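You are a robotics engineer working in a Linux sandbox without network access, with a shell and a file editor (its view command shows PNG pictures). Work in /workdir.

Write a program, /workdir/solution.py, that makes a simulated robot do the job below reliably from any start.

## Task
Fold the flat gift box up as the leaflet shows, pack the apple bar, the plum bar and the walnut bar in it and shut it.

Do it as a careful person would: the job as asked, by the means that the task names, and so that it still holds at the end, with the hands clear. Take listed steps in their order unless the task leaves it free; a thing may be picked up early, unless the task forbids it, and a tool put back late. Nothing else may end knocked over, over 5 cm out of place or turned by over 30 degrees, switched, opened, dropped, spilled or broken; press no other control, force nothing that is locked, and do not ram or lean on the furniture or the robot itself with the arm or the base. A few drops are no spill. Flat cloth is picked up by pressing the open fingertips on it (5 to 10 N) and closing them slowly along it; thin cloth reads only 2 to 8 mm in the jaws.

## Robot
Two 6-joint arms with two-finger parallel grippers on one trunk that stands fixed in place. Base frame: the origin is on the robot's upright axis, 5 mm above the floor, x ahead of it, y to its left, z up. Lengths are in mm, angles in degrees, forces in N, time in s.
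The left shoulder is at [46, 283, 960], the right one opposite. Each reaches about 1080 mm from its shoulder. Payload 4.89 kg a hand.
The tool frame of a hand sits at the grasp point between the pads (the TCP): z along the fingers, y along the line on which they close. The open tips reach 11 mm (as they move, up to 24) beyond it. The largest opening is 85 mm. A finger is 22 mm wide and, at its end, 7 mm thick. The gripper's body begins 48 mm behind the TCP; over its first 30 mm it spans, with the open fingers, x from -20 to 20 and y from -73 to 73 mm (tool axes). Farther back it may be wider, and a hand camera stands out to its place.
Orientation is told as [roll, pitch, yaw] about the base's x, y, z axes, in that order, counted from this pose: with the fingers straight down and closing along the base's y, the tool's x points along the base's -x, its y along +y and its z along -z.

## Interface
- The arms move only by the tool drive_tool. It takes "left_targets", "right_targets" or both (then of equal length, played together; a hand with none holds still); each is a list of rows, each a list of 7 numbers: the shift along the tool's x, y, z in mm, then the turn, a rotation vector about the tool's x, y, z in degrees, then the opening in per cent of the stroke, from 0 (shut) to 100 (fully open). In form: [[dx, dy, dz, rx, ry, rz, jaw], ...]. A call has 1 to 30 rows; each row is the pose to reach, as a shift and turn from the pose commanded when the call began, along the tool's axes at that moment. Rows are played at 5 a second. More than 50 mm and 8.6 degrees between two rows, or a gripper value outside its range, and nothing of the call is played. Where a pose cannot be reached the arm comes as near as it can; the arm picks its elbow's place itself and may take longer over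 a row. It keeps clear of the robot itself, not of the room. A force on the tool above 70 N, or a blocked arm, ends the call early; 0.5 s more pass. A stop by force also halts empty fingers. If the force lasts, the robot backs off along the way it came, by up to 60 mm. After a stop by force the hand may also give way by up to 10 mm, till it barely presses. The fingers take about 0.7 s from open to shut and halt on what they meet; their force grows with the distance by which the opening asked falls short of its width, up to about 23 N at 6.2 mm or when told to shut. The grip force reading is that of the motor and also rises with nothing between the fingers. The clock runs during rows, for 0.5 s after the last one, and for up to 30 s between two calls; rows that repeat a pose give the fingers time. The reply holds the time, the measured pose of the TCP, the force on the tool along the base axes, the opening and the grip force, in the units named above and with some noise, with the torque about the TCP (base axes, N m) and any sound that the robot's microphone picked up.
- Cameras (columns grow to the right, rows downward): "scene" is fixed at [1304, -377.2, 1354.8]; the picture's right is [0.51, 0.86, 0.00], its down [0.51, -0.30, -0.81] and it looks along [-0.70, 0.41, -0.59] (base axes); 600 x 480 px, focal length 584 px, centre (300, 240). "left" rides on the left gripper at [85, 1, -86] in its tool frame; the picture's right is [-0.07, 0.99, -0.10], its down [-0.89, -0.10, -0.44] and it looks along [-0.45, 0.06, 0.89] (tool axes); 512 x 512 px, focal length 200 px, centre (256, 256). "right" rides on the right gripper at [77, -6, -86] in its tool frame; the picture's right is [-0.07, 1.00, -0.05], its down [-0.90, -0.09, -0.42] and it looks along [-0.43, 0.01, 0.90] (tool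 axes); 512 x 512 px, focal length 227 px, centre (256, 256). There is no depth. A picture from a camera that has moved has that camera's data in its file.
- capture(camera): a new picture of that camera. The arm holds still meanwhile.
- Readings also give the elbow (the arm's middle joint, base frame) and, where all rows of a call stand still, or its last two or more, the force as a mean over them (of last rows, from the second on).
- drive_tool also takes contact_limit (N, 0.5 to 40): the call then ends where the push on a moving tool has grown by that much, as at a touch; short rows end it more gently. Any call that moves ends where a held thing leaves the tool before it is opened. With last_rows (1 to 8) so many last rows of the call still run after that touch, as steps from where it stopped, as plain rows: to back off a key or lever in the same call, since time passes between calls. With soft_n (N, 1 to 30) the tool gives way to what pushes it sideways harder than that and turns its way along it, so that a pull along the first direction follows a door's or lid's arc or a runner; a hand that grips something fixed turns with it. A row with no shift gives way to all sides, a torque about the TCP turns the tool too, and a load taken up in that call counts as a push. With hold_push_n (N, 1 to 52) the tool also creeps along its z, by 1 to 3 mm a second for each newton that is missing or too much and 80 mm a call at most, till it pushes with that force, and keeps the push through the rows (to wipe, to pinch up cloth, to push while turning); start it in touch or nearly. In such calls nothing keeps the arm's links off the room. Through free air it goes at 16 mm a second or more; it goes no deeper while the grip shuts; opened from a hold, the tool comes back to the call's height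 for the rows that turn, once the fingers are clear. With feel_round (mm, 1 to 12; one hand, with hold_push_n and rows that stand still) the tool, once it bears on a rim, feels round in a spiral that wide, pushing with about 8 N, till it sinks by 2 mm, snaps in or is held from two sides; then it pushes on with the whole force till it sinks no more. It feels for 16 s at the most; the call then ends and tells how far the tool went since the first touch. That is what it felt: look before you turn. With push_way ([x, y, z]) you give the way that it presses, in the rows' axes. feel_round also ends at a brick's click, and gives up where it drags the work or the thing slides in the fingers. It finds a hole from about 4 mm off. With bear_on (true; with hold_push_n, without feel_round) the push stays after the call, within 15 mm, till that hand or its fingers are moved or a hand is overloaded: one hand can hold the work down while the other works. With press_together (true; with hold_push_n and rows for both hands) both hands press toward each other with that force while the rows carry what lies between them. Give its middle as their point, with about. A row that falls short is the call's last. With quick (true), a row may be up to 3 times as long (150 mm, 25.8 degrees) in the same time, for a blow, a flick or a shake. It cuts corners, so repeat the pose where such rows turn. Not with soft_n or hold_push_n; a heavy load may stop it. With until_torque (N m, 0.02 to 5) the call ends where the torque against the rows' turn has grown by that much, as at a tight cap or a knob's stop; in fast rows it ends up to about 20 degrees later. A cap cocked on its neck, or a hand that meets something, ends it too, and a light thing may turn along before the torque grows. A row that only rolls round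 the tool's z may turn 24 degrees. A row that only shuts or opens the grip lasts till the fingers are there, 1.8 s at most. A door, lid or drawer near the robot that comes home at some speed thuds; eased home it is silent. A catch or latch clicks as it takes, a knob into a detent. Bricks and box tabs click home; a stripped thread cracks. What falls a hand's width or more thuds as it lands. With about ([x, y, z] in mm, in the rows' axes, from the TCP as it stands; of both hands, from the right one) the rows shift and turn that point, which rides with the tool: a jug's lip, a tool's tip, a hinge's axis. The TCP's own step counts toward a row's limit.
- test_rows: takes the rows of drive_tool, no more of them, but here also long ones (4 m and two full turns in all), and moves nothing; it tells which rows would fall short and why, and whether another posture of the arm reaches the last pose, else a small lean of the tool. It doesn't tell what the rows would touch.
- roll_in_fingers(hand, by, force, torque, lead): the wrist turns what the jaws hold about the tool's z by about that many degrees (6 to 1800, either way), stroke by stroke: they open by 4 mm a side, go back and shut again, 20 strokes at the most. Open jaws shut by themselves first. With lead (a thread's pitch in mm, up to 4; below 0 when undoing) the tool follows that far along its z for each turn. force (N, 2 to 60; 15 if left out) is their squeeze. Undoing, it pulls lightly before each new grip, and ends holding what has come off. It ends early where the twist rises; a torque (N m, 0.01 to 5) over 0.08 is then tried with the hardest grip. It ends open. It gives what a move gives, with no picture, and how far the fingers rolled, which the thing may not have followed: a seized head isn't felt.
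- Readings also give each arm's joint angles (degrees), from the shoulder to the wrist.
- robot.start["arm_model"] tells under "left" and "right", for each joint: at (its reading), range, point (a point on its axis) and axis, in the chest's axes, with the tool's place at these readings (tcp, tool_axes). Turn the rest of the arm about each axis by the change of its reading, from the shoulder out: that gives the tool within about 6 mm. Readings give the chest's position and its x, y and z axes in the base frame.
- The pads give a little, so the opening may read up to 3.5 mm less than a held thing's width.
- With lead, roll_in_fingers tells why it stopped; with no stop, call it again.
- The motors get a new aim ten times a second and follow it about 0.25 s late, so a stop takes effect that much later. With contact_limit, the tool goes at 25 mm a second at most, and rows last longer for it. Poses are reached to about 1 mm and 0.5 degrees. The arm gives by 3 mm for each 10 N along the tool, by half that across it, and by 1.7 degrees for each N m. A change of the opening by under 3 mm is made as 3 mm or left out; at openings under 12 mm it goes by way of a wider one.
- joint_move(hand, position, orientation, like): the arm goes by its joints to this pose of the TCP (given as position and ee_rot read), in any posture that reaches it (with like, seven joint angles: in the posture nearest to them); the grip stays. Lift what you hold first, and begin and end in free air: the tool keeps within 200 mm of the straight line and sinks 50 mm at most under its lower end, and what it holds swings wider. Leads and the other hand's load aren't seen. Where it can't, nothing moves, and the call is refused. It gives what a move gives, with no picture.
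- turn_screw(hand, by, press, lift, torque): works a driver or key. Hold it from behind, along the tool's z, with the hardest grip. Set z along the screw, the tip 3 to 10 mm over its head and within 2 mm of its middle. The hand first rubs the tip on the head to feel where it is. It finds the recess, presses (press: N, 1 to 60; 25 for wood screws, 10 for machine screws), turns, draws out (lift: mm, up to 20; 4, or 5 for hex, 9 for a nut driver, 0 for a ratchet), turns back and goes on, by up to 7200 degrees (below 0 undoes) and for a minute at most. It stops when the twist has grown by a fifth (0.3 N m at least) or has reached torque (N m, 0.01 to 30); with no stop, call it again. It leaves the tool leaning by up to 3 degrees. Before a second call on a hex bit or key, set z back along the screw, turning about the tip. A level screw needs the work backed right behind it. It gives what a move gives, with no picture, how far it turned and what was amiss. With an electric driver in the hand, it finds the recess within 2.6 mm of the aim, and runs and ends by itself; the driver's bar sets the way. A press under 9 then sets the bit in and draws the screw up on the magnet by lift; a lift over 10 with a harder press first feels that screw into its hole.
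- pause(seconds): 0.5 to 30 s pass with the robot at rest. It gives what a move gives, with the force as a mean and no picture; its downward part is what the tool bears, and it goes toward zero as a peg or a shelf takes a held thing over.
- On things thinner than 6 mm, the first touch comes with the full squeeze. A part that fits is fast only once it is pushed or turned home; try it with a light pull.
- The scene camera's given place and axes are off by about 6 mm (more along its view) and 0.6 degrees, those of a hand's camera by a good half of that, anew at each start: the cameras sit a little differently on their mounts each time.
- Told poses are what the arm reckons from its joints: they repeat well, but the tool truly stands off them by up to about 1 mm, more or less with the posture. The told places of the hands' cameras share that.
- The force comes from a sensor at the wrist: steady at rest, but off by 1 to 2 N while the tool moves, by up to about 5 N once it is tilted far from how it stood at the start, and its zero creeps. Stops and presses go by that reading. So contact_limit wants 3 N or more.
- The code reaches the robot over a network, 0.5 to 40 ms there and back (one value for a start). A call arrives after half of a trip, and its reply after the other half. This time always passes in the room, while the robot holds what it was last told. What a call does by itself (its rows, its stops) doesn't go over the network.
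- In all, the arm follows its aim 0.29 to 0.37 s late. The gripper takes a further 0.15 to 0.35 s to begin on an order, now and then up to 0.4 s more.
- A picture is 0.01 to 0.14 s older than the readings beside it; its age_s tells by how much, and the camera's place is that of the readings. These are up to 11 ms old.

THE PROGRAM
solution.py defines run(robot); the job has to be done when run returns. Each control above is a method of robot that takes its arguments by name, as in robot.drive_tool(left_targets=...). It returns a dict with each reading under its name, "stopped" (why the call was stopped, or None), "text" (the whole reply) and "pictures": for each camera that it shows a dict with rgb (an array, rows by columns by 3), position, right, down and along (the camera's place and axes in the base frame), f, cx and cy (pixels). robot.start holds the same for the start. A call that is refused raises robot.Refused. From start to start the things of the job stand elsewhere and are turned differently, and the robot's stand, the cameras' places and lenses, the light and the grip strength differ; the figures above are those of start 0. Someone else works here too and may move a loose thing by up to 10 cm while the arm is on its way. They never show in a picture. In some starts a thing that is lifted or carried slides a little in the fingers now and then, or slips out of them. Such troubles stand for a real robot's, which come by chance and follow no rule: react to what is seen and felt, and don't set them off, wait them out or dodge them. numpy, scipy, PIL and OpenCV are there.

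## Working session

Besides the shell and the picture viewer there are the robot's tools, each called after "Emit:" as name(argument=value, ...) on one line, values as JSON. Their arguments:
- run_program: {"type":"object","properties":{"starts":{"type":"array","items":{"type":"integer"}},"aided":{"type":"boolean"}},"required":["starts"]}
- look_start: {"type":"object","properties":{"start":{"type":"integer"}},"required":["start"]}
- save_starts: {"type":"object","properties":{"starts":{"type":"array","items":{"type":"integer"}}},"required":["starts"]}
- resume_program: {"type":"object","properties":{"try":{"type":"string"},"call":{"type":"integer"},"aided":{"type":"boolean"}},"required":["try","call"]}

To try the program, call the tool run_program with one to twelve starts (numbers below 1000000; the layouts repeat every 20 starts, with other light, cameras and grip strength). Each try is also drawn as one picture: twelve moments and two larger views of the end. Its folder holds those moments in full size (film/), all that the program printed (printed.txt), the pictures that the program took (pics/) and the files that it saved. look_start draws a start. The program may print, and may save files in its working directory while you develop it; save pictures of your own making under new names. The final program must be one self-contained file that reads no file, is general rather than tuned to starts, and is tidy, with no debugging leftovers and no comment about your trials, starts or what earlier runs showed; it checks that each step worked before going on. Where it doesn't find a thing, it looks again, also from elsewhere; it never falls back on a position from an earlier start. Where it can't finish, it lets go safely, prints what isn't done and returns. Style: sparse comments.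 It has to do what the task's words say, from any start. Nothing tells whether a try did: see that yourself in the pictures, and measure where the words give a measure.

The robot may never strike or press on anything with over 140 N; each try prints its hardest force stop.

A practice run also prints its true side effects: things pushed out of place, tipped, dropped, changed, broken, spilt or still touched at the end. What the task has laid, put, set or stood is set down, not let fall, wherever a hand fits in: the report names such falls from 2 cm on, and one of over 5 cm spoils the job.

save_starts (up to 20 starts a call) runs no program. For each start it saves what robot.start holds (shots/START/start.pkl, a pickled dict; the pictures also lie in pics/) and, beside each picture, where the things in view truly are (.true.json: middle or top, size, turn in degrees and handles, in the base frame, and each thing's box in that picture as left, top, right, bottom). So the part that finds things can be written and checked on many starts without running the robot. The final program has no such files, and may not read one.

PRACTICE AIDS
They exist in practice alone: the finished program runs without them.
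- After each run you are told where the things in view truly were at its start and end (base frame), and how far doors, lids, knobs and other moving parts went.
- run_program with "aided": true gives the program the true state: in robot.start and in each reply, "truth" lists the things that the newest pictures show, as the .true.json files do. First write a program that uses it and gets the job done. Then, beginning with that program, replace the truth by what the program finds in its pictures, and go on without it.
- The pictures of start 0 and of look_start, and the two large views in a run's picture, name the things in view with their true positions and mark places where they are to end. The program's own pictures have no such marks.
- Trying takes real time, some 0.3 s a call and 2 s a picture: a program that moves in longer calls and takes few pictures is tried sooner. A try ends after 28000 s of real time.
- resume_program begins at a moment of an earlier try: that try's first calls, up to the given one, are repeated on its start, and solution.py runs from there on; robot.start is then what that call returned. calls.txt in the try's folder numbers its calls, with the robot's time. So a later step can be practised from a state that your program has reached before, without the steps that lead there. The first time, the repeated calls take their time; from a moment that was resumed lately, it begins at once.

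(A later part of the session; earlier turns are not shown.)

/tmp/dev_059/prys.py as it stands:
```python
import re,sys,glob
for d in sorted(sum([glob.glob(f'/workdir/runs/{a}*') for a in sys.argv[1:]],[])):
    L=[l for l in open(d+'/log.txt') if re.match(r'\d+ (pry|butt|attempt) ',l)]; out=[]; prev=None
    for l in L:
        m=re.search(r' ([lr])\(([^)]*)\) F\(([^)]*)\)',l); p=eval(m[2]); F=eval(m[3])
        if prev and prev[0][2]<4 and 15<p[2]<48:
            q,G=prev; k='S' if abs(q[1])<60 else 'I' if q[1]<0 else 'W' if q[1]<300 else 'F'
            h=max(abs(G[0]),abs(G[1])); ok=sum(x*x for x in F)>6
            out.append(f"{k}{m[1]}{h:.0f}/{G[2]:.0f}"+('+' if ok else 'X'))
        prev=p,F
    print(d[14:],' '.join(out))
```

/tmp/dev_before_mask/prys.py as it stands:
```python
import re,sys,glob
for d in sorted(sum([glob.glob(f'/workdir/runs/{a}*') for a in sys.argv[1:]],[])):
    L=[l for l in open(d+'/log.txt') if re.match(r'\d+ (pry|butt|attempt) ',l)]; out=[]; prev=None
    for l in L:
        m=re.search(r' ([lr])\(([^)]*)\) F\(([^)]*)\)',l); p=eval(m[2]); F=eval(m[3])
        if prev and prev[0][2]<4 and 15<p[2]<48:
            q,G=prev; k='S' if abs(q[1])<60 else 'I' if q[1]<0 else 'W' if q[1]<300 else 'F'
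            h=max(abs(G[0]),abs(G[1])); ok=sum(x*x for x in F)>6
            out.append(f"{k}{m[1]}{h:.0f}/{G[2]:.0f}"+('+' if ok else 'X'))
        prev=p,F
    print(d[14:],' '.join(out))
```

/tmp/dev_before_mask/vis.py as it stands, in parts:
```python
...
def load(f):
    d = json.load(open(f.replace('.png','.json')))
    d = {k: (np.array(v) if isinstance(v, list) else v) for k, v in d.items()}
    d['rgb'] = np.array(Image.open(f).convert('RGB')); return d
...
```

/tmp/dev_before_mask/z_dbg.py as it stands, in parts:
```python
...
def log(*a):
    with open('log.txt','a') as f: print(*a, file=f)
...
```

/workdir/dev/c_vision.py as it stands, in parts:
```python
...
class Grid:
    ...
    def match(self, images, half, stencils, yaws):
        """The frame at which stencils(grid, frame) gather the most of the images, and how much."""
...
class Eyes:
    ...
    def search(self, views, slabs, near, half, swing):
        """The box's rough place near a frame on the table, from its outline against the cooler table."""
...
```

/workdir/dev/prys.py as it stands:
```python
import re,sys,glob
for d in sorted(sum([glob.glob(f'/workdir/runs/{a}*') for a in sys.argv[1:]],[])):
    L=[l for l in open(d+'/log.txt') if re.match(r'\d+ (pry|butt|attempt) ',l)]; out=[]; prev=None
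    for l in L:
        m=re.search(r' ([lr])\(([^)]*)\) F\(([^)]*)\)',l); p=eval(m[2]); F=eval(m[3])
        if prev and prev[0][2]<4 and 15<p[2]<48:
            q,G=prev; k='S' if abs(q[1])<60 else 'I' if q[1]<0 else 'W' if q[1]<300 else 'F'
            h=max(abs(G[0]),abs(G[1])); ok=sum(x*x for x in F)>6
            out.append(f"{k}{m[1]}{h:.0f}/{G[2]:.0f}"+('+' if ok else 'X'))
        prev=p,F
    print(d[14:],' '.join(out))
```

```bash
cd /workdir && sed -n '/^STEP 4/,/^STEP 6/p' runs/081_start545/log.txt | cut -c1-200 | grep -v "cap \|agreement" | head -120; ls runs/080_start545; sed -n 285,305p runs/080_start545/calls.txt | cut -c1-260; cat runs/080_start545/printed.txt
```

```text
STEP 4 232 folding the back wall
233 park 378s l(-671.1,-141.5,320.1) F(-0.2,-0.3,0.1) |
234 park 382s r(204.2,-231.6,319.7) F(0.1,0.2,-0.2) |
   spot_bar plum 101x34 (0.9,1.1,2.0)
   spot_bar apple None
   spot_bar walnut 101x34 (-1.2,-4.5,-8.0)
   best_place (-100.0,-20.0,0.0) 0 right
238 drag 393s l(-81.5,0.0,80.0) F(-0.0,0.5,0.8) g31 |
   track 1.1 err(-0'3,1'2,0'7,0'1)
241 drag 395s l(-81.5,0.2,28.2) F(0.4,0.5,0.9) g31 |
242 drag 396s l(-81.6,0.1,27.4) F(0.6,0.2,0.7) g3 |
243 drag 400s l(-72.6,-100.1,27.2) F(-1.5,1.2,2.0) g3 | B(8,-99,2,0d)
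244 drag 402s l(-81.8,-0.2,27.2) F(-0.6,0.5,-0.5) g30 | B(-1,2,2,0d)
245 drag 403s l(-81.7,-0.1,86.8) F(0.5,-0.2,-1.0) g30 |
   track 0.7 err(-0'0,0'7,0'7,-0'1)
248 hold 407s r(134.3,199.8,94.2) F(-0.6,-0.3,-0.5) |
249 hold 411s l(-15.0,199.8,79.0) F(-1.3,1.5,0.5) g45 |
   track 1.5 err(1'0,0'7,0'7,0'3)
252 hold 413s l(-15.2,200.1,10.9) F(-0.9,1.0,0.1) g45 |
253 hold 414s l(-15.1,200.3,7.3) F(-3.4,-2.7,18.4) g46 | B(2,1,2,0d)
254 hold 416s l(-15.1,200.4,7.0) F(-6.7,-4.1,32.5) g47 |
   track 0.6 err(1'4,0'3,0'7,0'2)
257 fold_back 422s r(80.9,-5.0,79.4) F(-2.3,0.0,1.5) g30 |
258 fold_back 423s r(80.9,-5.3,27.7) F(-1.9,0.4,1.5) g30 |
259 fold_back 424s r(81.4,-4.9,26.8) F(-1.9,0.5,1.4) g3 |
260 fold_back 429s r(81.4,111.6,94.0) F(3.2,-3.1,2.6) g3 | B(1,86,89,0d,tilt90) BW=90 LBE=91 RBE=90
261 fold_back 432s l(-14.1,201.7,4.9) F(-2.0,-0.4,25.8) g48 r(81.4,111.7,94.1) F(2.8,-3.0,2.4) g3 |
262 fold_back 436s r(81.7,-4.7,29.8) F(0.1,1.7,5.3) g3 | B(2,1,5,0d,tilt2) BW=2
263 fold_back 440s l(-14.1,201.7,4.9) F(-2.1,-0.1,26.0) g48 r(81.8,-4.6,29.7) F(0.1,1.8,5.3) g3 |
264 fold_back 442s r(81.6,-5.5,29.8) F(-2.3,0.9,1.5) g30 |
265 fold_back 443s r(81.4,-5.2,79.3) F(-2.1,0.5,1.0) g30 |
STEP 5 265 folding the lid's wings and flap
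266 pry 446s r(131.4,230.6,39.7) F(-0.7,-0.3,-0.4) |
267 approach 448s r(131.8,230.0,2.0) F(-0.2,-0.5,0.2) |
268 approach 449s r(131.4,230.5,-0.5) F(-0.5,-2.0,7.2) |
269 pry 451s r(125.5,231.2,-0.1) F(16.2,0.1,2.1) |
270 pry 452s r(122.9,232.0,-0.2) F(17.9,3.2,1.2) | B(-0,1,5,1d,tilt2)
271 pry 454s r(118.6,231.8,-0.4) F(10.6,1.1,2.6) | B(-3,0,5,1d,tilt2)
272 pry 458s r(101.7,230.4,25.3) F(-0.1,-0.4,-0.5) | B(-5,-1,5,1d,tilt2) RW=1
273 <genexpr> 459s r(140.0,230.2,39.1) F(-0.5,-0.6,-0.3) |
   track 8.9 err(1'8,-0'1,3'7,0'3)
277 let_go 461s l(-5.0,199.9,73.3) F(-1.9,-0.4,-0.5) g53 | B(2,-1,2,0d) LID=-1
278 hold 464s r(134.4,200.3,94.6) F(-0.6,-0.6,-0.1) |
279 hold 466s l(-15.1,199.5,79.3) F(-1.3,0.4,-0.4) g45 |
   track 1.6 err(0'8,-0'8,0'7,0'2)
282 hold 467s l(-15.4,199.8,10.0) F(-1.3,0.8,0.3) g45 | B(1,-1,3,0d)
283 hold 469s l(-15.4,200.3,7.5) F(-4.8,-2.6,20.4) g46 | B(1,0,5,0d,tilt2) LID=0
284 hold 470s l(-15.3,200.5,7.3) F(-7.5,-3.3,30.4) g47 |
285 hold 471s l(-15.4,200.4,7.4) F(-7.8,-3.6,32.3) g47 |
   track 2.9 err(2'7,1'1,3'7,0'5)
288 pry 474s r(131.4,230.4,39.7) F(-0.3,-0.6,-0.4) | B(3,1,5,1d,tilt2)
289 approach 475s r(131.7,229.5,1.7) F(-0.5,-0.6,-0.1) |
290 approach 476s r(131.8,230.2,-0.2) F(0.1,-0.5,6.0) |
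291 pry 479s r(125.6,230.6,0.1) F(21.6,1.4,1.8) |
292 pry 480s r(124.6,231.5,0.1) F(24.5,3.9,0.9) |
293 pry 484s r(108.9,231.2,30.7) F(14.8,1.3,12.3) | RW=54
294 <genexpr> 486s r(139.4,230.2,39.2) F(-0.6,-0.8,-0.1) | RW=25
   track 2.7 err(1'7,0'5,3'7,0'6)
298 fold_up 491s r(65.6,229.6,18.5) F(2.2,-1.5,4.2) | RW=141
299 fold_up 494s l(-15.0,201.4,6.9) F(-12.0,-3.9,33.5) g47 r(65.2,229.6,18.1) F(1.7,-1.3,3.8) | RW=142
300 fold_up 497s r(131.2,229.7,74.7) F(-0.3,-1.2,-0.4) | RW=80
   shows ('wing', 1) False
302 pry 500s r(14.2,352.6,39.5) F(-0.6,-0.6,-0.5) |
303 approach 502s r(14.7,352.3,1.7) F(-0.9,-0.5,-0.2) |
304 approach 503s r(14.8,352.7,-0.4) F(0.1,-0.3,5.0) |
305 pry 505s r(17.0,345.7,1.2) F(3.2,21.9,-0.5) | B(2,-2,5,-0d,tilt2) FLAP=2
306 pry 509s r(14.7,325.3,25.2) F(-0.3,-0.3,-0.1) | FLAP=6
307 <genexpr> 510s r(14.3,360.2,39.3) F(-0.4,-0.6,0.4) |
   track 2.1 err(1'1,-0'8,3'7,-0'1)
314 let_go 514s l(-14.0,201.7,73.7) F(-1.7,0.3,0.4) g54 | B(2,-1,2,-0d) LID=-1
315 hold 519s r(134.3,200.0,94.8) F(-0.6,-0.4,-0.5) |
316 hold 521s l(-14.7,199.9,78.8) F(-0.6,0.9,-0.1) g45 |
   track 0.8 err(0'8,-1'0,0'7,0'1)
322 hold 524s l(-15.0,200.0,10.4) F(-1.2,0.9,0.4) g45 |
323 hold 525s l(-15.0,200.3,7.4) F(-4.5,-2.4,20.5) g46 | B(1,-1,6,0d,tilt3) LID=0
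324 hold 527s l(-15.0,200.5,7.2) F(-7.1,-2.9,31.1) g47 |
325 hold 528s l(-15.0,200.3,7.2) F(-5.3,-2.7,32.8) g46 |
   track 2.1 err(2'0,-2'8,4'3,0'1)
331 pry 534s r(15.2,352.5,39.6) F(-0.0,-0.9,0.2) | B(2,-3,6,0d,tilt3)
332 approach 536s r(14.9,352.7,1.9) F(-0.5,-0.0,-0.2) |
333 approach 537s r(14.5,352.9,-0.4) F(-0.3,-3.6,5.1) |
334 pry 539s r(15.4,344.2,1.2) F(-0.4,19.0,0.9) | FLAP=9
335 pry 540s r(16.8,342.1,1.8) F(2.3,23.4,1.9) | B(0,-6,6,0d,tilt3) BW=3
336 pry 545s r(15.2,323.8,25.4) F(-0.7,3.5,0.9) | FLAP=60
337 <genexpr> 546s r(14.1,360.6,39.4) F(-0.5,-0.8,-0.3) | FLAP=29
   track 7.3 err(1'5,0'2,4'7,0'2)
341 fold_up 551s r(15.4,288.5,21.9) F(1.2,2.2,1.2) | B(1,0,6,-0d,tilt3) FLAP=137
342 fold_up 555s l(-14.3,202.5,7.4) F(-4.9,-7.9,33.4) g47 r(15.4,288.1,21.5) F(1.1,1.3,1.7) | FLAP=138
343 fold_up 557s r(14.5,352.7,74.2) F(-0.8,-0.8,-0.1) | FLAP=78
   shows flap False
345 let_go 558s l(-16.1,203.5,73.1) F(-2.4,0.4,0.7) g53 | B(1,0,2,1d) LID=-1
346 hold 561s l(-134.7,200.1,94.4) F(0.8,-0.2,-0.6) |
347 hold 566s r(14.4,200.2,79.2) F(-1.7,1.4,0.2) g45 |
   track 1.4 err(0'3,-0'5,0'7,0'4)
350 hold 567s r(14.4,200.3,10.6) F(-1.3,0.4,1.3) g45 | B(0,-0,4,1d,tilt1)
351 hold 569s r(14.4,200.9,6.9) F(-5.0,-2.3,26.3) g46 | B(0,-0,7,1d,tilt3) LID=0
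352 hold 570s r(14.5,201.2,6.7) F(-6.1,-3.8,37.4) g47 |
   track 5.2 err(-2'6,0'1,5'3,-0'5)
355 pry 572s l(-132.7,229.8,40.0) F(-0.4,-0.6,0.7) | B(-3,-0,7,-0d,tilt3)
356 approach 574s l(-132.1,229.7,1.2) F(-0.9,-0.5,0.4) |
357 approach 575s l(-132.3,230.4,0.0) F(-0.4,0.6,5.4) |
358 pry 578s l(-125.9,231.2,0.4) F(-20.6,-1.3,5.4) |
359 pry 578s l(-124.7,232.0,0.4) F(-23.3,-0.3,5.2) |
360 pry 583s l(-106.7,231.5,27.2) F(-8.3,1.0,2.9) | LW=56
361 <genexpr> 584s l(-140.0,230.0,39.1) F(-0.5,0.5,0.0) | LW=26
   track 13.4 err(2'2,-6'6,5'3,0'9)
365 fold_up 589s l(-66.0,230.6,18.1) F(-4.8,-0.7,3.0) | B(2,-7,7,1d,tilt3) LW=144
366 fold_up 592s l(-65.6,230.7,17.6) F(-4.8,-0.4,2.6) r(14.4,194.8,6.8) F(1.3,-2.6,36.5) g47 | LW=145
367 fold_up 595s l(-132.5,230.0,74.8) F(-0.7,-0.3,-0.5) | LW=82
   shows ('wing', -1) False
369 let_go 596s r(12.5,192.7,75.5) F(-0.8,0.7,0.6) g53 | B(2,-7,2,1d) LID=-1
STEP 6 369 packing the apple bar
calls.txt
film
film.png
pics
printed.txt
solution.py
285 469.7 s capture
286 475.0 s drive_tool
287 478.5 s pause
288 480.8 s drive_tool
289 480.8 s capture
290 484.4 s drive_tool
291 485.5 s drive_tool
292 486.8 s drive_tool
293 487.9 s drive_tool
294 489.0 s drive_tool
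295 490.3 s drive_tool
296 491.4 s drive_tool
297 494.2 s drive_tool
298 495.3 s drive_tool
299 499.6 s drive_tool
300 500.7 s drive_tool
301 500.7 s capture
302 500.7 s capture
303 500.7 s capture
304 502.8 s drive_tool
305 507.3 s drive_tool
Stopped: a panel would not lift off the table. Not done: folding the lid's wings and flap, packing the apple bar, packing the plum bar, packing the walnut bar, raising the lid, shutting the lid.
```

```bash
cd /workdir && sed -n 196,210p runs/080_start5003/calls.txt | cut -c1-300; cat dev/exp.sh; python3 dev/prys.py 072 081
```

```text
196 340.4 s drive_tool
197 342.4 s drive_tool
198 342.4 s capture
199 342.4 s capture
200 348.2 s drive_tool
201 349.5 s drive_tool
202 351.2 s drive_tool
203 353.8 s drive_tool
204 356.9 s drive_tool
205 359.4 s pause
206 364.1 s drive_tool
207 365.2 s drive_tool
208 367.1 s drive_tool
209 369.2 s drive_tool
210 370.7 s drive_tool
#!/bin/bash
# exp.sh RUNDIR STEP < body : body of def test(job), run on the restored state with the true box pose
cd /workdir/dev; ./mk.sh dbg $1 $2 >/dev/null
cat >> ../solution.py <<'X'
def run(robot):
    spy = Spy(robot, 0); robot.start.setdefault('pictures', {}); job = spy.job = Job(spy)
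    aim = dict(job.arms.aim); restore(job, RESUME[2]); job.arms.aim = aim; job.arms.wait(0.5)
    t = true_box(spy.truth); job.box = Frame((*t.origin[:2], job.box.origin[2]), t.yaw)
    np.set_printoptions(suppress=True, precision=1)
    ang = lambda n: [t['now'] for t in spy.truth if SHORT.get(t['name'][14:]) == n][0]
    try: test(job, job.arms, ang)
    except Failed as e: print('FAILED', e)
def test(job, A, ang):
X
cat >> ../solution.py
072_start140007 Sr21/4+ Sl23/3+ Ir17/6+ Wr22/4+ Fr23/-0+ Wl22/4+
072_start27 Sr20/5+ Sl22/2+ Ir17/6+ Wr22/1+ Fr21/-0+ Wl21/2+
072_start28005 Sl22/6X Sl23/5+ Sr24/-0+ Il18/5+ Wr20/-0X Wr25/1+ Fr21/-0X Fr23/2+ Wl21/3+
072_start875002 Sr21/1+ Sl20/5+ Ir22/1+ Wr25/5+ Fr2/4X Fr22/8+ Wl21/7+
081_start5003 Sl24/-1+ Sr22/9+ Il20/6+ Wr20/5+ Fr20/1+ Wl22/1+
081_start545 Sl23/4X Sl24/7+ Sr21/1+ Il19/5+ Wr11/3X Wr24/1+ Fr22/-0X Fr23/2+ Wl23/5+
```

```bash
cd /workdir && sed -n 1,215p dev/c_vision.py
```

```text
# ---------------------------------------------------------------- vision

WARM, GREEN, LIGHT = range(3)
BAR_LENGTH, BAR_WIDTH, BAR_HEIGHT = 101.0, 34.5, 17.0
BAR_HUES = {"apple": (32, 95), "plum": (-135, -70), "walnut": (-18, 22)}
Bar = namedtuple("Bar", "frame length width whole")


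def is_card(warm, green, *_):
    return (np.abs(warm) < 0.16) & (np.abs(green) < 0.12)


def is_table(warm, green, light, table):
    return (np.abs(warm / table[WARM] - 1.05) < 0.25) & (np.abs(green - table[GREEN]) < 0.1) & (light < table[LIGHT] + 0.25)


def is_paper(warm, green, light, table):
    return (np.abs(warm / table[WARM] - 0.5) < 0.3) & (np.abs(green) < 0.13) & (light > table[LIGHT] / 3)


def is_pale(warm, green, light, table):
    return (warm < table[WARM] / 3) & (light > table[LIGHT] + 0.3)


class View:
    """A picture as warmth, greenness and lightness, with the camera that took it."""

    def __init__(self, camera, picture, error):
        self.camera = camera
        red, green, blue = np.moveaxis(np.log(cv2.GaussianBlur(np.float32(picture["rgb"]), (0, 0), 0.7) + 8), 2, 0)
        self.tones = np.dstack([red - blue, green - (red + blue) / 2, (red + green + blue) / 3])
        self.focal, self.middle = picture["f"], vec(picture["cx"], picture["cy"])
        self.told = vec(*picture["position"]), np.column_stack([picture[k] for k in ("right", "down", "along")])
        self.correct(error)

    def correct(self, error):
        eye, axes = self.told
        self.eye = eye + axes @ error[:3]
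        self.axes = axes @ Rotation.from_rotvec(error[3:], degrees=True).as_matrix()

    def project(self, points):
        p = (points - self.eye) @ self.axes
        return np.where(p[..., 2:] > 20, self.middle + self.focal * p[..., :2] / np.maximum(p[..., 2:], 20), -1e4)

    def rays(self, pixels):
        return (pixels - self.middle) / self.focal @ self.axes[:, :2].T + self.axes[:, 2]

    def hide(self, balls, radii):
        """Blank out the part of the picture that these balls cover."""
        rays = self.rays(np.mgrid[:self.tones.shape[1], :self.tones.shape[0]].T + 0.5)
        rays /= np.linalg.norm(rays, axis=-1, keepdims=True)
        for centre, radius in zip(balls - self.eye, radii):
            self.tones[rays @ centre > np.sqrt(max(centre @ centre - radius ** 2, 0))] = np.nan

    def sample(self, pixels):
        """Tones at these pixels; NaN where hidden or outside the picture."""
        grid = np.float32(pixels - 0.5).reshape(len(pixels), -1, 2)
        tones = cv2.remap(self.tones, grid, None, cv2.INTER_LINEAR, borderValue=(np.nan,) * 3)
        return tones.reshape(*pixels.shape[:-1], 3)

    def at(self, points):
        return self.sample(self.project(points))


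class Grid:
    """A level square of cells, rows along x and columns along y."""

    def __init__(self, middle, half, step):
        self.corner, self.step = vec(*middle) - (half, half, 0), step
        self.points = self.corner + np.moveaxis(np.mgrid[0:2 * half + 0.1:step, 0:2 * half + 0.1:step, 0:1], 0, -1)[:, :, 0]

    def cells(self, points):
        return np.clip(np.rint((points - self.corner)[..., :2] / self.step), 0, len(self.points) - 1).astype(np.int32)

    def read(self, image, points):
        cells = self.cells(points)
        return image[cells[..., 0], cells[..., 1]]

    def cover(self, polygons):
        mask = np.zeros(self.points.shape[:2], np.uint8)
        for polygon in polygons:
            cv2.fillConvexPoly(mask, cv2.convexHull(self.cells(polygon)[:, ::-1].copy()), 1)
        return mask > 0

    def depth(self, mask):
        """Distance from the mask's border, positive inside."""
        inside, outside = (cv2.distanceTransform(np.uint8(m), cv2.DIST_L2, 5) for m in (mask, ~mask))
        return np.clip(inside - outside, -250, 250) * self.step

    def match(self, images, half, stencils, yaws):
        """The frame at which stencils(grid, frame) gather the most of the images, and how much."""
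        patch, best = Grid((0, 0, 0), half, self.step), (None, -np.inf)
        for yaw in yaws:
            scores = sum(cv2.filter2D(np.float32(image), -1, np.float32(stencil), borderType=cv2.BORDER_CONSTANT)
                         for image, stencil in zip(images, stencils(patch, Frame((0, 0, 0), yaw))))
            if scores.max() > best[1]:
                best = Frame(self.points.reshape(-1, 3)[scores.argmax()], yaw), scores.max()
        return best


def rectangle(x0, x1, y0, y1, z=0.0):
    return np.array([(x0, y0, z), (x1, y0, z), (x1, y1, z), (x0, y1, z)])


def square(half, step):
    return np.mgrid[-half:half + 1:step, -half:half + 1:step, 0:1].reshape(3, -1).T


def contrast(inside, outside):
    return inside / inside.sum() - outside / outside.sum()


def percentile(values, rank):
    return np.nanpercentile(np.r_[values.ravel(), 0], rank)


def blend(layers):
    """Mean of the layers where they are known, else zero."""
    layers = np.array(layers, float)
    return np.nansum(layers, 0) / np.maximum(np.isfinite(layers).sum(0), 1)


def outline_marks(view, box, slabs, reach):
    """Points on the box's silhouette, their outward normals in the picture, and where the picture has the edge."""
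    points, ahead = [], []
    for slab in slabs.values():
        flat, ways = along_outline(slab.outline, 7)
        for w in (0, CARD) if slab.sure else ():
            points.append(on_slab(slab, flat, w))
            ahead.append(on_slab(slab, flat + ways, w))
    points, ahead = np.vstack(points), np.vstack(ahead)
    pixels = view.project(box.world(points))
    normals = (view.project(box.world(ahead)) - pixels)[:, ::-1] * (1, -1)
    normals /= np.linalg.norm(normals, axis=1, keepdims=True) + 1e-9
    probes = pixels[:, None] + normals[:, None] * vec(-6, -3, -0.15, 0.15, 3, 6)[:, None]
    card = strikes(slabs, box.local(view.eye), view.rays(probes) @ box.axes)
    sense = card[:, :3].sum(1) - card[:, 3:].sum(1)
    keep = np.abs(sense) == 3
    points, pixels, normals = points[keep], pixels[keep], (normals * sense[:, None] / 3)[keep]
    if not keep.any():
        return points, normals, pixels

    steps = np.arange(-40, 40.1, 0.5)
    tones = view.sample(pixels[:, None] + normals[:, None] * steps[:, None])
    kernel = np.float32([[0, 0, 1, 1, 1, 1, 0.6] + [0] * 8]) / 4.6
    inner, outer = cv2.filter2D(tones, -1, kernel), cv2.filter2D(tones, -1, kernel[:, ::-1].copy())
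    bright = percentile(inner[:, len(steps) // 2, LIGHT], 80)
    lit = (inner[..., LIGHT] > bright - 0.6) & (outer[..., LIGHT] > bright - 0.7)
    span = np.maximum(reach * view.focal / np.linalg.norm(box.world(points) - view.eye, axis=1), 2.5)[:, None]
    drop = np.where(lit & (np.abs(steps) <= span), (inner - outer)[..., WARM], 0)
    peak = (drop * (1 - 0.25 * np.abs(steps) / span)).argmax(1)
    height = drop[np.arange(len(drop)), peak, None]
    weight = np.maximum(drop - 0.6 * height, 0) * (np.abs(steps - steps[peak, None]) < 3) + 1e-12
    offset = np.where(height[:, 0] > 0.14, weight @ steps / weight.sum(1), np.nan)
    seen = lit[:, len(steps) // 2]
    return points[seen], normals[seen], (pixels + normals * offset[:, None])[seen]


def misses(view, box, marks):
    points, normals, edges = marks
    return ((view.project(box.world(points)) - edges) * normals).sum(1)


class Eyes:
    def __init__(self, robot):
        self.robot = robot
        self.errors = {camera: np.zeros(6) for camera in ("scene", "left", "right")}
        self.card, self.table = {}, {}

    def view(self, camera, picture=None):
        picture = picture or self.robot.capture(camera=camera)["pictures"][camera]
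        return View(camera, picture, self.errors[camera])

    def search(self, views, slabs, near, half, swing):
        """The box's rough place near a frame on the table, from its outline against the cooler table."""
        grid, layers = Grid(near.origin, half, 5), []
        for view in views:
            tones = view.at(grid.points)
            warm = np.where(tones[..., LIGHT] > percentile(view.tones[..., LIGHT], 75) - 0.6, tones[..., WARM], np.nan)
            warm -= percentile(warm, 15)
            layers.append(np.interp(warm, [0, 0.35, 0.65, 0.9], [-1, 1, 1, -1]))

        def stencils(patch, frame):
            inside = patch.cover(frame.world(on_slab(s, s.outline)) for s in slabs.values())
            return [contrast(inside, ~inside & (patch.depth(inside) > -22))]

        return grid.match([blend(layers)], 380, stencils, near.yaw + np.arange(-swing, swing, 3))[0]

    def fit(self, views, box, slabs, reaches, height_doubt=0.01, calibrate=False):
        """Lay the box's silhouette on the pictures' edges; if asked, also find how the cameras sit."""
        cameras = sorted({v.camera for v in views}) if calibrate else []
        doubts = np.concatenate([(30, 30, height_doubt, 10)] + [
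            vec(3, 3, 4, 0.35, 0.35, 0.35) * (2 if c == "scene" else 1) for c in cameras])
        state = np.concatenate([np.zeros(4)] + [self.errors[c] for c in cameras])

        def apply(x):
            self.errors.update(zip(cameras, x[4:].reshape(-1, 6).copy()))
            for view in views:
                view.correct(self.errors[view.camera])
            return Frame(box.origin + x[:3], box.yaw + x[3])

        def residuals(x, marks, scale):
            frame = apply(x)
            miss = np.nan_to_num(np.concatenate([misses(v, frame, m) for v, m in zip(views, marks)]))
            return np.r_[np.sign(miss) * np.sqrt(np.log1p((miss / scale) ** 2)), x / doubts]

        for reach in reaches:
            frame = apply(state)
            marks = [outline_marks(v, frame, slabs, reach) for v in views]
            state = least_squares(residuals, state, x_scale=doubts, args=(marks, max(1, reach / 4)), max_nfev=15).x
        return apply(state)

    def agreement(self, views, box, slabs):
        """The share of the silhouette that the pictures bear out, in the direction where it is least."""
        shares = np.zeros((2, 2))
```

```bash
cd /workdir && cp solution.py /tmp/solution_dbg_081.py && cat > solution.py <<'X'
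import numpy as np
def run(robot):
    r = robot.start
    for k in ('right_position','right_ee_rot','right_wrist_force','left_position','left_wrist_force','left_finger_gap','right_finger_gap'): print(k, r[k])
    print([l for l in r['text'].split('\n') if not l.startswith(('left_','right_','chest'))])
    r = robot.capture(camera='scene')
    for t in r['truth']:
        if 'flat' in t['name']: print(t['name'][14:], np.round(t['centre'],1), t.get('yaw'), t.get('tilt'), t.get('now'))
X
```

```text
(no output)
```

Emit:
resume_program(try="080_start545", call=292, aided=true)

```text
start 545: the program crashed; ended at 487 s after 1 calls; force stops 0; side effects: orchard box lid is still touched; picture: runs/082_start545/film.png
truly, at the start (base frame, mm): flat gift box middle [480.0, -259.0, 747.0], turned -80.0 degrees; apple bar middle [624.0, -68.0, 754.0], turned -10.0 degrees; flat gift box inside top [482.0, -259.0, 749.0], turned -80.0 degrees; plum bar middle [366.0, 36.0, 754.0], turned -46.0 degrees; walnut bar middle [751.0, -66.0, 754.0], turned 123.0 degrees; leaflet middle [630.0, 150.0, 878.0], turned -8.0 degrees; flat gift box right side middle [498.0, -363.0, 747.0], turned to 0.0 degrees (shut 90.0, open 0.0); flat gift box right back ear middle [607.0, -344.0, 747.0], turned to 0.0 degrees (shut 90.0, open 0.0); flat gift box right front ear middle [387.0, -382.0, 747.0], turned to -0.0 degrees (shut 90.0, open 0.0); flat gift box right lid wing middle [713.0, -316.0, 747.0], turned to 0.0 degrees (shut 90.0, open 0.0); flat gift box back wall middle [590.0, -240.0, 747.0], turned to -0.0 degrees (shut 90.0, open 0.0); flat gift box front wall middle [371.0, -278.0, 747.0], turned to -0.0 degrees (shut 90.0, open 0.0); flat gift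 box lid middle [694.0, -223.0, 747.0], turned to 0.0 degrees (shut 90.0, open 0.0); flat gift box wall top middle [344.0, -282.0, 747.0], turned to -0.0 degrees (shut 90.0, open 0.0); flat gift box left back ear middle [571.0, -137.0, 747.0], turned to 0.0 degrees (shut 90.0, open 0.0); flat gift box inner wall middle [318.0, -287.0, 747.0], turned to 0.0 degrees (shut 90.0, open 0.0)
truly, at the end (base frame, mm): flat gift box middle [526.0, -268.0, 751.0], turned -83.0 degrees; apple bar middle [624.0, -68.0, 754.0], turned -10.0 degrees; flat gift box inside top [528.0, -268.0, 752.0], turned -83.0 degrees; plum bar middle [366.0, 36.0, 754.0], turned -46.0 degrees; walnut bar middle [760.0, -60.0, 754.0], turned 136.0 degrees; flat gift box lid middle [741.0, -242.0, 747.0], turned to 0.0 degrees (shut 90.0, open 0.0); flat gift box lid flap middle [841.0, -229.0, 747.0], turned to 0.1 degrees (shut 90.0, open 0.0); flat gift box left lid wing middle [732.0, -146.0, 747.0], turned to 0.2 degrees (shut 90.0, open 0.0); flat gift box back wall middle [636.0, -255.0, 747.0], turned to 2.4 degrees (shut 90.0, open 0.0); flat gift box right lid wing middle [754.0, -322.0, 765.0], turned to 77.4 degrees (shut 90.0, open 0.0); flat gift box left back ear middle [602.0, -204.0, 771.0], turned to 91.7 degrees (shut 90.0, open 0.0); flat gift box right back ear middle [616.0, -312.0, 771.0], turned to 91.2 degrees (shut 90.0, open 0.0); flat gift box left side middle [517.0, -188.0, 775.0], turned to 91.1 degrees (shut 90.0, open 0.0); flat gift box right side middle [537.0, -349.0, 775.0], turned to 90.2 degrees (shut 90.0, open 0.0); flat gift box left front ear middle [438.0, -227.0, 778.0], turned to 89.6 degrees (shut 90.0, open 0.0); flat gift box wall top middle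 [445.0, -279.0, 802.0], turned to 89.4 degrees (shut 90.0, open 0.0)
truly, parts that move: flat gift box right side turns from 90 (shut) to 0 (open) degrees: 0 at the start, 0 to 154.4 on the way, 90.2 at the end; flat gift box right back ear turns from 90 (shut) to 0 (open) degrees: 0 at the start, -57.7 to 161.9 on the way, 91.2 at the end; flat gift box right front ear turns from 90 (shut) to 0 (open) degrees: -0 at the start, -57.7 to 153.6 on the way, 89.6 at the end; flat gift box right lid wing turns from 90 (shut) to 0 (open) degrees: 0 at the start, 0 to 136.5 on the way, 77.4 at the end; flat gift box back wall turns from 90 (shut) to 0 (open) degrees: -0 at the start, -0.2 to 85.5 on the way, 2.4 at the end; flat gift box front wall turns from 90 (shut) to 0 (open) degrees: -0 at the start, -0 to 90.7 on the way, 89.4 at the end; flat gift box lid turns from 90 (shut) to 0 (open) degrees: 0 at the start, -1.2 to 3.6 on the way, 0 at the end; flat gift box wall top turns from 90 (shut) to 0 (open) degrees: -0 at the start, -16.1 to 90.8 on the way, 89.4 at the end
right_position [877.5, -240.5, 769.3]
right_ee_rot [-0.1, -0.4, 6.6]
right_wrist_force [-1.0, 0.4, 0.2]
left_position [723.5, -220.7, 772.0]
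left_wrist_force [-6.0, 10.0, 32.3]
left_finger_gap 46.8
right_finger_gap 0.0
['time_s: 486.8', "right joints allow a turn about the tool's z of: [170.0, -170.0]"]
 [ 526. -268.  751.] -83.0 2 None
Traceback (most recent call last):
  File "solution.py", line 8, in run
    if 'flat' in t['name']: print(t['name'][14:], np.round(t['centre'],1), t.get('yaw'), t.get('tilt'), t.get('now'))
                                                           ~^^^^^^^^^^
KeyError: 'centre'
```

```bash
cd /workdir && python3 - <<'X'
import json,glob
for f in sorted(glob.glob('runs/080_start545/pics/*.json')):
    if 'true' in f or 'scene' in f: continue
    d=json.load(open(f))
    print(f.split('/')[-1][:-5], [round(x,1) for x in d['position']], round(d['along'][2],3), end=' | ')
X
echo; cat runs/080_start545/calls.txt | sed -n 60,290p | awk '{printf "%s:%s%s ", $1,$2,substr($4,1,1)}'
```

```text
000_left [469.4, 111.1, 1155.9] -0.873 | 000_right [486.1, -457.5, 1117.6] -0.889 | 004_left [402.8, -133.0, 1043.8] -0.874 | 005_right [447.7, -406.9, 1044.1] -0.887 | 009_left [445.5, -78.6, 954.0] -0.874 | 010_right [508.9, -442.6, 954.6] -0.887 | 013_left [368.2, -121.1, 898.8] -0.874 | 014_right [421.7, -427.8, 900.0] -0.889 | 025_left [440.5, -48.5, 938.7] -0.873 | 026_right [514.0, -472.1, 939.6] -0.888 | 036_left [491.2, -125.5, 883.0] -0.586 | 037_right [553.3, -464.7, 944.3] -0.888 | 043_left [491.7, -124.9, 810.4] -0.582 | 044_right [553.2, -464.5, 944.4] -0.888 | 051_left [617.9, -48.6, 943.5] -0.872 | 052_right [694.2, -471.3, 944.3] -0.89 | 054_left [617.9, -48.6, 943.4] -0.872 | 055_right [694.0, -471.4, 944.4] -0.89 | 060_left [624.5, -45.8, 943.5] -0.872 | 061_right [659.1, -389.6, 883.4] -0.614 | 065_left [624.3, -45.7, 943.7] -0.872 | 066_right [659.5, -389.4, 810.4] -0.612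 | 073_left [624.8, -29.6, 943.2] -0.872 | 074_right [667.1, -458.1, 944.4] -0.887 | 078_left [619.0, -118.4, 883.7] -0.588 | 079_right [658.7, -461.3, 944.8] -0.889 | 085_left [619.6, -118.7, 809.2] -0.578 | 086_right [658.2, -460.9, 945.5] -0.89 | 097_left [620.5, -116.2, 809.5] -0.582 | 098_right [660.0, -477.9, 897.7] -0.889 | 104_right [660.5, -467.6, 924.1] -0.888 | 109_left [609.0, -30.5, 943.5] -0.872 | 110_right [651.2, -373.7, 883.2] -0.616 | 114_left [608.3, -30.4, 944.0] -0.872 | 115_right [651.8, -374.5, 809.9] -0.614 | 125_left [563.7, -19.7, 895.7] -0.872 | 126_right [653.3, -377.7, 810.7] -0.62 | 132_left [562.8, -33.0, 922.5] -0.871 | 136_left [609.6, -36.8, 942.7] -0.871 | 137_right [653.3, -379.0, 882.9] -0.612 | 142_left [608.4, -36.5, 943.4] -0.871 | 143_right [655.9, -378.3, 808.9] -0.607 | 160_left [620.0, -120.5, 882.3] -0.583 | 161_right [664.5, -462.5, 944.7] -0.888 | 167_left [621.5, -120.7, 809.0] -0.579 | 168_right [664.0, -462.6, 944.8] -0.888 | 184_left [609.9, -37.1, 943.1] -0.875 | 185_right [664.8, -463.0, 943.6] -0.888 | 189_left [655.5, -105.4, 885.0] -0.584 | 190_right [701.4, -458.6, 943.5] -0.888 | 194_left [656.6, -104.9, 811.5] -0.577 | 195_right [700.4, -458.1, 944.6] -0.888 | 204_left [658.7, -105.2, 811.0] -0.575 | 205_right [352.8, -279.1, 900.4] -0.889 | 214_left [658.9, -105.3, 810.9] -0.574 | 215_right [512.8, -387.6, 932.2] -0.784 | 217_left [659.0, -105.0, 810.9] -0.573 | 218_right [513.0, -387.5, 932.2] -0.784 | 247_left [612.3, -37.5, 942.9] -0.875 | 248_right [665.6, -462.8, 945.3] -0.89 | 252_left [351.2, 392.6, 1168.9] -0.876 | 253_right [347.3, -477.4, 1169.4] -0.886 | 256_left [556.7, -182.6, 926.8] -0.874 | 263_left [436.8, -202.4, 934.2] -0.873 | 267_left [704.1, -120.2, 881.7] -0.584 | 268_right [743.2, -462.3,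 945.6] -0.889 | 273_left [704.6, -119.8, 809.6] -0.581 | 274_right [742.5, -462.1, 946.5] -0.889 | 293_left [705.0, -118.3, 809.7] -0.582 | 294_right [773.0, -464.0, 891.0] -0.89 | 299_left [704.2, -118.0, 881.6] -0.585 | 300_right [744.7, -459.9, 946.3] -0.89 | 305_left [706.2, -118.6, 808.9] -0.576 | 306_right [744.2, -459.6, 946.8] -0.89 | 319_left [706.4, -116.9, 809.9] -0.585 | 320_right [774.0, -461.7, 891.4] -0.89 | 325_right [775.3, -451.8, 926.2] -0.888 | 338_left [706.7, -117.2, 810.1] -0.584 | 339_right [804.5, -245.7, 891.2] -0.886 | 344_left [702.8, -116.7, 881.3] -0.586 | 345_right [747.1, -457.9, 946.2] -0.888 | 346_left [702.8, -116.7, 881.3] -0.586 | 347_right [747.1, -457.9, 946.2] -0.888 | 353_left [705.2, -115.6, 809.1] -0.578 | 354_right [746.5, -457.9, 946.9] -0.888 | 367_left [705.1, -115.7, 809.0] -0.577 | 368_right [804.4, -247.6, 891.9] -0.885 | 373_left [703.2, -116.7, 882.1] -0.587 | 374_right [747.6, -457.6, 946.4] -0.888 | 375_left [703.2, -116.7, 882.0] -0.587 | 376_right [747.6, -457.6, 946.5] -0.888 | 382_left [704.9, -114.9, 810.0] -0.585 | 383_right [746.6, -457.4, 947.0] -0.888 | 395_left [705.1, -115.0, 809.9] -0.584 | 396_right [804.4, -247.2, 891.4] -0.886 | 401_left [703.4, -116.1, 881.2] -0.584 | 402_right [747.4, -457.3, 946.0] -0.888 | 403_left [703.5, -116.1, 881.1] -0.584 | 404_right [747.5, -457.3, 945.9] -0.888 | 409_left [705.8, -114.7, 809.7] -0.582 | 410_right [746.6, -457.1, 946.8] -0.888 | 422_left [704.9, -114.8, 809.2] -0.58 | 423_right [805.0, -246.8, 891.0] -0.886 | 428_left [702.2, -116.5, 881.9] -0.59 | 429_right [745.9, -458.1, 945.2] -0.888 | 430_left [702.2, -116.5, 881.8] -0.59 | 431_right [745.9, -458.1, 945.2] -0.888 | 437_left [704.7, -115.2, 809.3] -0.579 | 438_right [744.8, -457.7, 946.5] -0.888 | 450_left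 [704.1, -115.1, 809.0] -0.578 | 451_right [803.8, -247.5, 891.0] -0.886 | 456_left [702.4, -116.9, 881.6] -0.587 | 457_right [745.3, -457.8, 945.9] -0.888 | 458_left [702.4, -116.9, 881.7] -0.587 | 459_right [745.3, -457.8, 945.9] -0.888 | 465_left [704.9, -115.6, 809.5] -0.581 | 466_right [744.5, -457.3, 946.9] -0.889 | 
60:87.9c 61:87.9c 62:87.9c 63:90.3d 64:92.5d 65:92.5c 66:92.5c 67:94.0d 68:95.7d 69:97.0d 70:97.9d 71:97.9c 72:97.9c 73:100.7d 74:101.7d 75:103.0d 76:106.0d 77:106.9d 78:111.2d 79:112.3d 80:112.3c 81:112.3c 82:112.3c 83:118.2d 84:124.7p 85:127.0d 86:127.0c 87:128.7d 88:130.9d 89:133.1d 90:133.1c 91:133.1c 92:135.5d 93:137.2d 94:139.0d 95:139.1c 96:139.1c 97:142.0d 98:143.1d 99:144.4d 100:146.7d 101:147.6d 102:151.9d 103:153.0d 104:153.0c 105:153.0c 106:153.0c 107:158.8d 108:165.3p 109:167.6d 110:167.6c 111:169.3d 112:172.1d 113:173.7d 114:173.7c 115:173.7c 116:175.2d 117:177.6d 118:178.6d 119:178.6c 120:178.7c 121:182.0d 122:185.7d 123:189.2p 124:191.3d 125:194.1d 126:197.6d 127:201.1p 128:203.2d 129:205.1d 130:207.4d 131:209.1d 132:211.3d 133:214.4d 134:214.4c 135:214.4c 136:215.9d 137:218.6d 138:220.6d 139:221.5d 140:221.5c 141:221.5c 142:224.8d 143:228.5d 144:232.0p 145:234.1d 146:236.9d 147:240.4d 148:243.9p 149:246.0d 150:247.9d 151:250.2d 152:251.9d 153:254.1d 154:255.7d 155:255.7c 156:255.7c 157:255.8c 158:258.7d 159:260.9d 160:260.9c 161:260.9c 162:262.4d 163:264.1d 164:265.4d 165:265.4c 166:265.4c 167:270.1d 168:271.2d 169:272.5d 170:274.8d 171:275.7d 172:280.6d 173:281.7d 174:281.7c 175:281.7c 176:281.7c 177:285.6d 178:288.5d 179:291.6d 180:295.5d 181:299.0p 182:300.9d 183:300.9c 184:300.9c 185:300.9c 186:301.2c 187:301.2c 188:301.2c 189:304.4d 190:306.2d 191:312.1d 192:316.0d 193:316.9d 194:320.6d 195:322.1d 196:323.8d 197:326.7d 198:327.6d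 199:328.7d 200:329.6d 201:330.5d 202:331.6d 203:332.5d 204:333.6d 205:334.9d 206:335.8d 207:338.1d 208:339.4d 209:341.9p 210:343.0d 211:345.0d 212:347.2d 213:349.4d 214:349.4c 215:349.4c 216:349.4c 217:355.5d 218:359.3d 219:359.3c 220:359.3c 221:359.3c 222:371.4d 223:371.4c 224:371.4c 225:373.0d 226:374.7d 227:378.8d 228:380.5d 229:381.6d 230:381.6c 231:381.6c 232:385.7d 233:389.6d 234:389.6c 235:389.6c 236:391.1d 237:393.5d 238:394.8d 239:395.7d 240:395.7c 241:395.7c 242:401.4d 243:402.7d 244:404.2d 245:408.7d 246:411.2p 247:415.7d 248:419.2p 249:420.9d 250:422.0d 251:426.7d 252:427.8d 253:429.1d 254:431.4d 255:432.3d 256:436.6d 257:437.6d 258:437.6c 259:437.6c 260:437.7c 261:439.8d 262:442.5d 263:444.1d 264:444.1c 265:444.1c 266:445.7d 267:447.4d 268:448.7d 269:449.6d 270:449.6c 271:449.6c 272:452.4d 273:453.5d 274:454.8d 275:455.9d 276:456.9d 277:458.2d 278:459.3d 279:463.2d 280:464.3d 281:468.6d 282:469.7d 283:469.7c 284:469.7c 285:469.7c 286:475.0d 287:478.5p 288:480.8d 289:480.8c 290:484.4d 
```

```bash
cd /workdir && python3 - <<'X'
import re,glob,os
for d in sorted(glob.glob('runs/0[678]*')):
    if not os.path.exists(d+'/log.txt'): continue
    out={'l':[],'r':[]}; ev=[]
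    for l in open(d+'/log.txt'):
        m=re.match(r'(\d+) (pry|hold|watch) \d+s ([lr])\(([^)]*)\)',l)
        if 'left the tool' in l or 'short by' in l or 'stopped' in l.lower():
            if re.match(r'\d+',l): 
                for k in out: out[k].append('|')
        if m:
            p=eval(m[4])
            if m[2]=='pry' and 37<p[2]<43 and 'F(' in l and sum(x*x for x in eval(re.search(r'F\(([^)]*)\)',l)[1]))<4: out[m[3]].append(f'{p[2]-40:.1f}')
            if m[2]!='pry' and 91<p[2]<99: out[m[3]].append(f'{p[2]-95:.1f}')
    vals={k:[float(x) for x in v if x!='|'] for k,v in out.items()}
    if min(map(len,vals.values()))<4: continue
    print(d[5:], *[f"{k} {min(v):.1f}..{max(v):.1f}" for k,v in vals.items()], end=' ; ')
X
echo; grep -h "left the tool" runs/0[678]*/log.txt | awk '{print $2}' | sort | uniq -c; grep -h "left the tool" runs/08*/log.txt runs/072*/log.txt | cut -c1-330 | head
```

```text
060_start102 l -1.6..0.0 r -1.3..0.8 ; 060_start64 l -0.7..0.6 r -0.7..0.5 ; 060_start67 l -0.3..0.7 r -0.7..0.6 ; 060_start68 l -1.0..1.0 r -0.3..0.8 ; 060_start70 l -2.4..0.2 r -1.4..0.1 ; 060_start71 l -0.9..0.1 r -0.5..0.5 ; 060_start72 l -0.9..0.3 r -0.8..0.3 ; 060_start75 l -0.6..0.2 r -0.8..0.7 ; 060_start79 l -0.9..0.2 r -0.6..0.5 ; 060_start82 l -0.8..0.4 r -0.9..0.5 ; 060_start85 l -0.7..0.3 r -1.0..0.5 ; 060_start86 l -0.5..0.8 r -0.7..0.6 ; 061_start105 l -0.9..0.8 r -1.7..0.5 ; 061_start122 l -1.1..0.2 r -0.5..1.0 ; 061_start63 l -1.5..0.6 r -2.9..0.6 ; 061_start88 l -1.1..0.2 r -1.2..0.6 ; 061_start91 l -1.2..0.2 r -1.5..0.4 ; 061_start92 l -0.1..0.8 r -0.7..0.6 ; 072_start140007 l -0.7..0.5 r -1.0..0.2 ; 072_start27 l -0.5..0.2 r -0.8..0.6 ; 072_start28005 l -1.1..0.4 r -0.8..0.6 ; 072_start875002 l -1.7..0.5 r -0.9..0.8 ; 081_start5003 l -0.5..1.2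 r -0.4..0.8 ; 081_start545 l -0.9..0.4 r -1.3..0.6 ; 
      3 carry
      6 clamp_front
      1 pry
173 clamp_front 290s r(-24.0,-74.0,36.9) F(1.7,0.7,5.2) g31 | WT=9 IW=111 stopped in row 14 (right hand): the held thing left the tool; the commanded pose is now the measured one
348 carry 590s r(137.8,-72.6,71.2) F(0.3,-0.3,0.7) | stops so far: 1, the hardest at 70 N stopped in row 6 (right hand): the held thing left the tool; the commanded pose is now the measured one
```

```bash
cd /workdir && cat > solution.py <<'X'
import numpy as np
def run(robot):
    r = robot.start
    for k in ('right_position','right_ee_rot','right_wrist_force','left_position','left_ee_rot','left_wrist_force','left_finger_gap','right_finger_gap'): print(k, r[k])
    print([l for l in r['text'].split('\n') if not l.startswith(('left_','right_','chest'))])
X
```

```text
(no output)
```

Emit:
resume_program(try="080_start5003", call=203, aided=true)

```text
start 5003: the program ran to its end; ended at 354 s after 0 calls; force stops 0; side effects: orchard box lid is still touched; picture: runs/083_start5003/film.png
truly, at the start (base frame, mm): flat gift box middle [510.0, -74.0, 742.0], turned -153.0 degrees; apple bar middle [639.0, 59.0, 749.0], turned 119.0 degrees; flat gift box inside top [511.0, -76.0, 744.0], turned -153.0 degrees; plum bar middle [526.0, 163.0, 749.0], turned 148.0 degrees; walnut bar middle [720.0, -5.0, 749.0], turned -109.0 degrees; leaflet middle [709.0, 237.0, 874.0], turned -27.0 degrees; flat gift box back wall middle [561.0, -173.0, 742.0], turned to -0.0 degrees (shut 90.0, open 0.0); flat gift box lid middle [608.0, -267.0, 742.0], turned to 0.0 degrees (shut 90.0, open 0.0); flat gift box right back ear middle [466.0, -220.0, 742.0], turned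 to 0.0 degrees (shut 90.0, open 0.0); flat gift box right lid wing middle [524.0, -313.0, 742.0], turned to 0.0 degrees (shut 90.0, open 0.0); flat gift box left back ear middle [654.0, -125.0, 742.0], turned to 0.0 degrees (shut 90.0, open 0.0); flat gift box left lid wing middle [695.0, -227.0, 742.0], turned to 0.0 degrees (shut 90.0, open 0.0); flat gift box right side middle [416.0, -122.0, 742.0], turned to 0.0 degrees (shut 90.0, open 0.0); flat gift box lid flap middle [654.0, -357.0, 742.0], turned to 0.0 degrees (shut 90.0, open 0.0); flat gift box left side middle [605.0, -27.0, 742.0], turned to 0.0 degrees (shut 90.0, open 0.0); flat gift box left front ear middle [554.0, 74.0, 742.0], turned to -0.0 degrees (shut 90.0, open 0.0)
truly, at the end (base frame, mm): flat gift box middle [517.0, -73.0, 743.0], turned -122.0 degrees; apple bar middle [639.0, 59.0, 749.0], turned 119.0 degrees; flat gift box inside top [519.0, -74.0, 744.0], turned -122.0 degrees; plum bar middle [526.0, 163.0, 749.0], turned 148.0 degrees; walnut bar middle [720.0, -5.0, 749.0], turned -109.0 degrees; flat gift box lid middle [700.0, -189.0, 742.0], turned to 0.0 degrees (shut 90.0, open 0.0); flat gift box right side middle [474.0, -142.0, 767.0], turned to 90.6 degrees (shut 90.0, open 0.0); flat gift box left lid wing middle [754.0, -110.0, 743.0], turned to 0.1 degrees (shut 90.0, open 0.0); flat gift box back wall middle [611.0, -133.0, 743.0], turned to -0.0 degrees (shut 90.0, open 0.0); flat gift box right back ear middle [557.0, -163.0, 766.0], turned to 93.4 degrees (shut 90.0, open 0.0); flat gift box left back ear middle [615.0, -71.0, 767.0], turned to 93.3 degrees (shut 90.0, open 0.0); flat gift box lid flap middle [785.0, -244.0, 743.0], turned to 0.0 degrees (shut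 90.0, open 0.0); flat gift box right lid wing middle [651.0, -272.0, 743.0], turned to 0.1 degrees (shut 90.0, open 0.0); flat gift box right front ear middle [419.0, -72.0, 766.0], turned to 89.6 degrees (shut 90.0, open 0.0); flat gift box wall top middle [447.0, -28.0, 790.0], turned to 91.1 degrees (shut 90.0, open 0.0); flat gift box inner wall middle [450.0, -31.0, 767.0], turned to 88.0 degrees (shut 90.0, open 0.0)
truly, parts that move: flat gift box back wall turns from 90 (shut) to 0 (open) degrees: -0 at the start, -0.3 to -0 on the way, -0 at the end; flat gift box lid turns from 90 (shut) to 0 (open) degrees: 0 at the start, 0 to 0.1 on the way, 0 at the end; flat gift box right back ear turns from 90 (shut) to 0 (open) degrees: 0 at the start, -64.1 to 163.9 on the way, 93.4 at the end; flat gift box right lid wing turns from 90 (shut) to 0 (open) degrees: 0 at the start, 0 to 0.1 on the way, 0.1 at the end; flat gift box left back ear turns from 90 (shut) to 0 (open) degrees: 0 at the start, -49.3 to 161.5 on the way, 93.3 at the end; flat gift box left lid wing turns from 90 (shut) to 0 (open) degrees: 0 at the start, 0 to 0.1 on the way, 0.1 at the end; flat gift box right side turns from 90 (shut) to 0 (open) degrees: 0 at the start, 0 to 156.3 on the way, 90.6 at the end; flat gift box lid flap turns from 90 (shut) to 0 (open) degrees: 0 at the start, 0 to 0 on the way, 0 at the end
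right_position [489.5, -151.5, 836.1]
right_ee_rot [0.0, -5.6, -32.5]
right_wrist_force [-0.9, 0.6, 0.3]
left_position [698.9, -159.9, 768.2]
left_ee_rot [-0.3, -25.4, -122.7]
left_wrist_force [-2.5, 1.5, 4.9]
left_finger_gap 44.8
right_finger_gap 0.0
['time_s: 353.8', "right joints allow a turn about the tool's z of: [120.0, -220.0]", 'stopped in row 8 (right hand): the held thing left the tool; the commanded pose is now the measured one']
```

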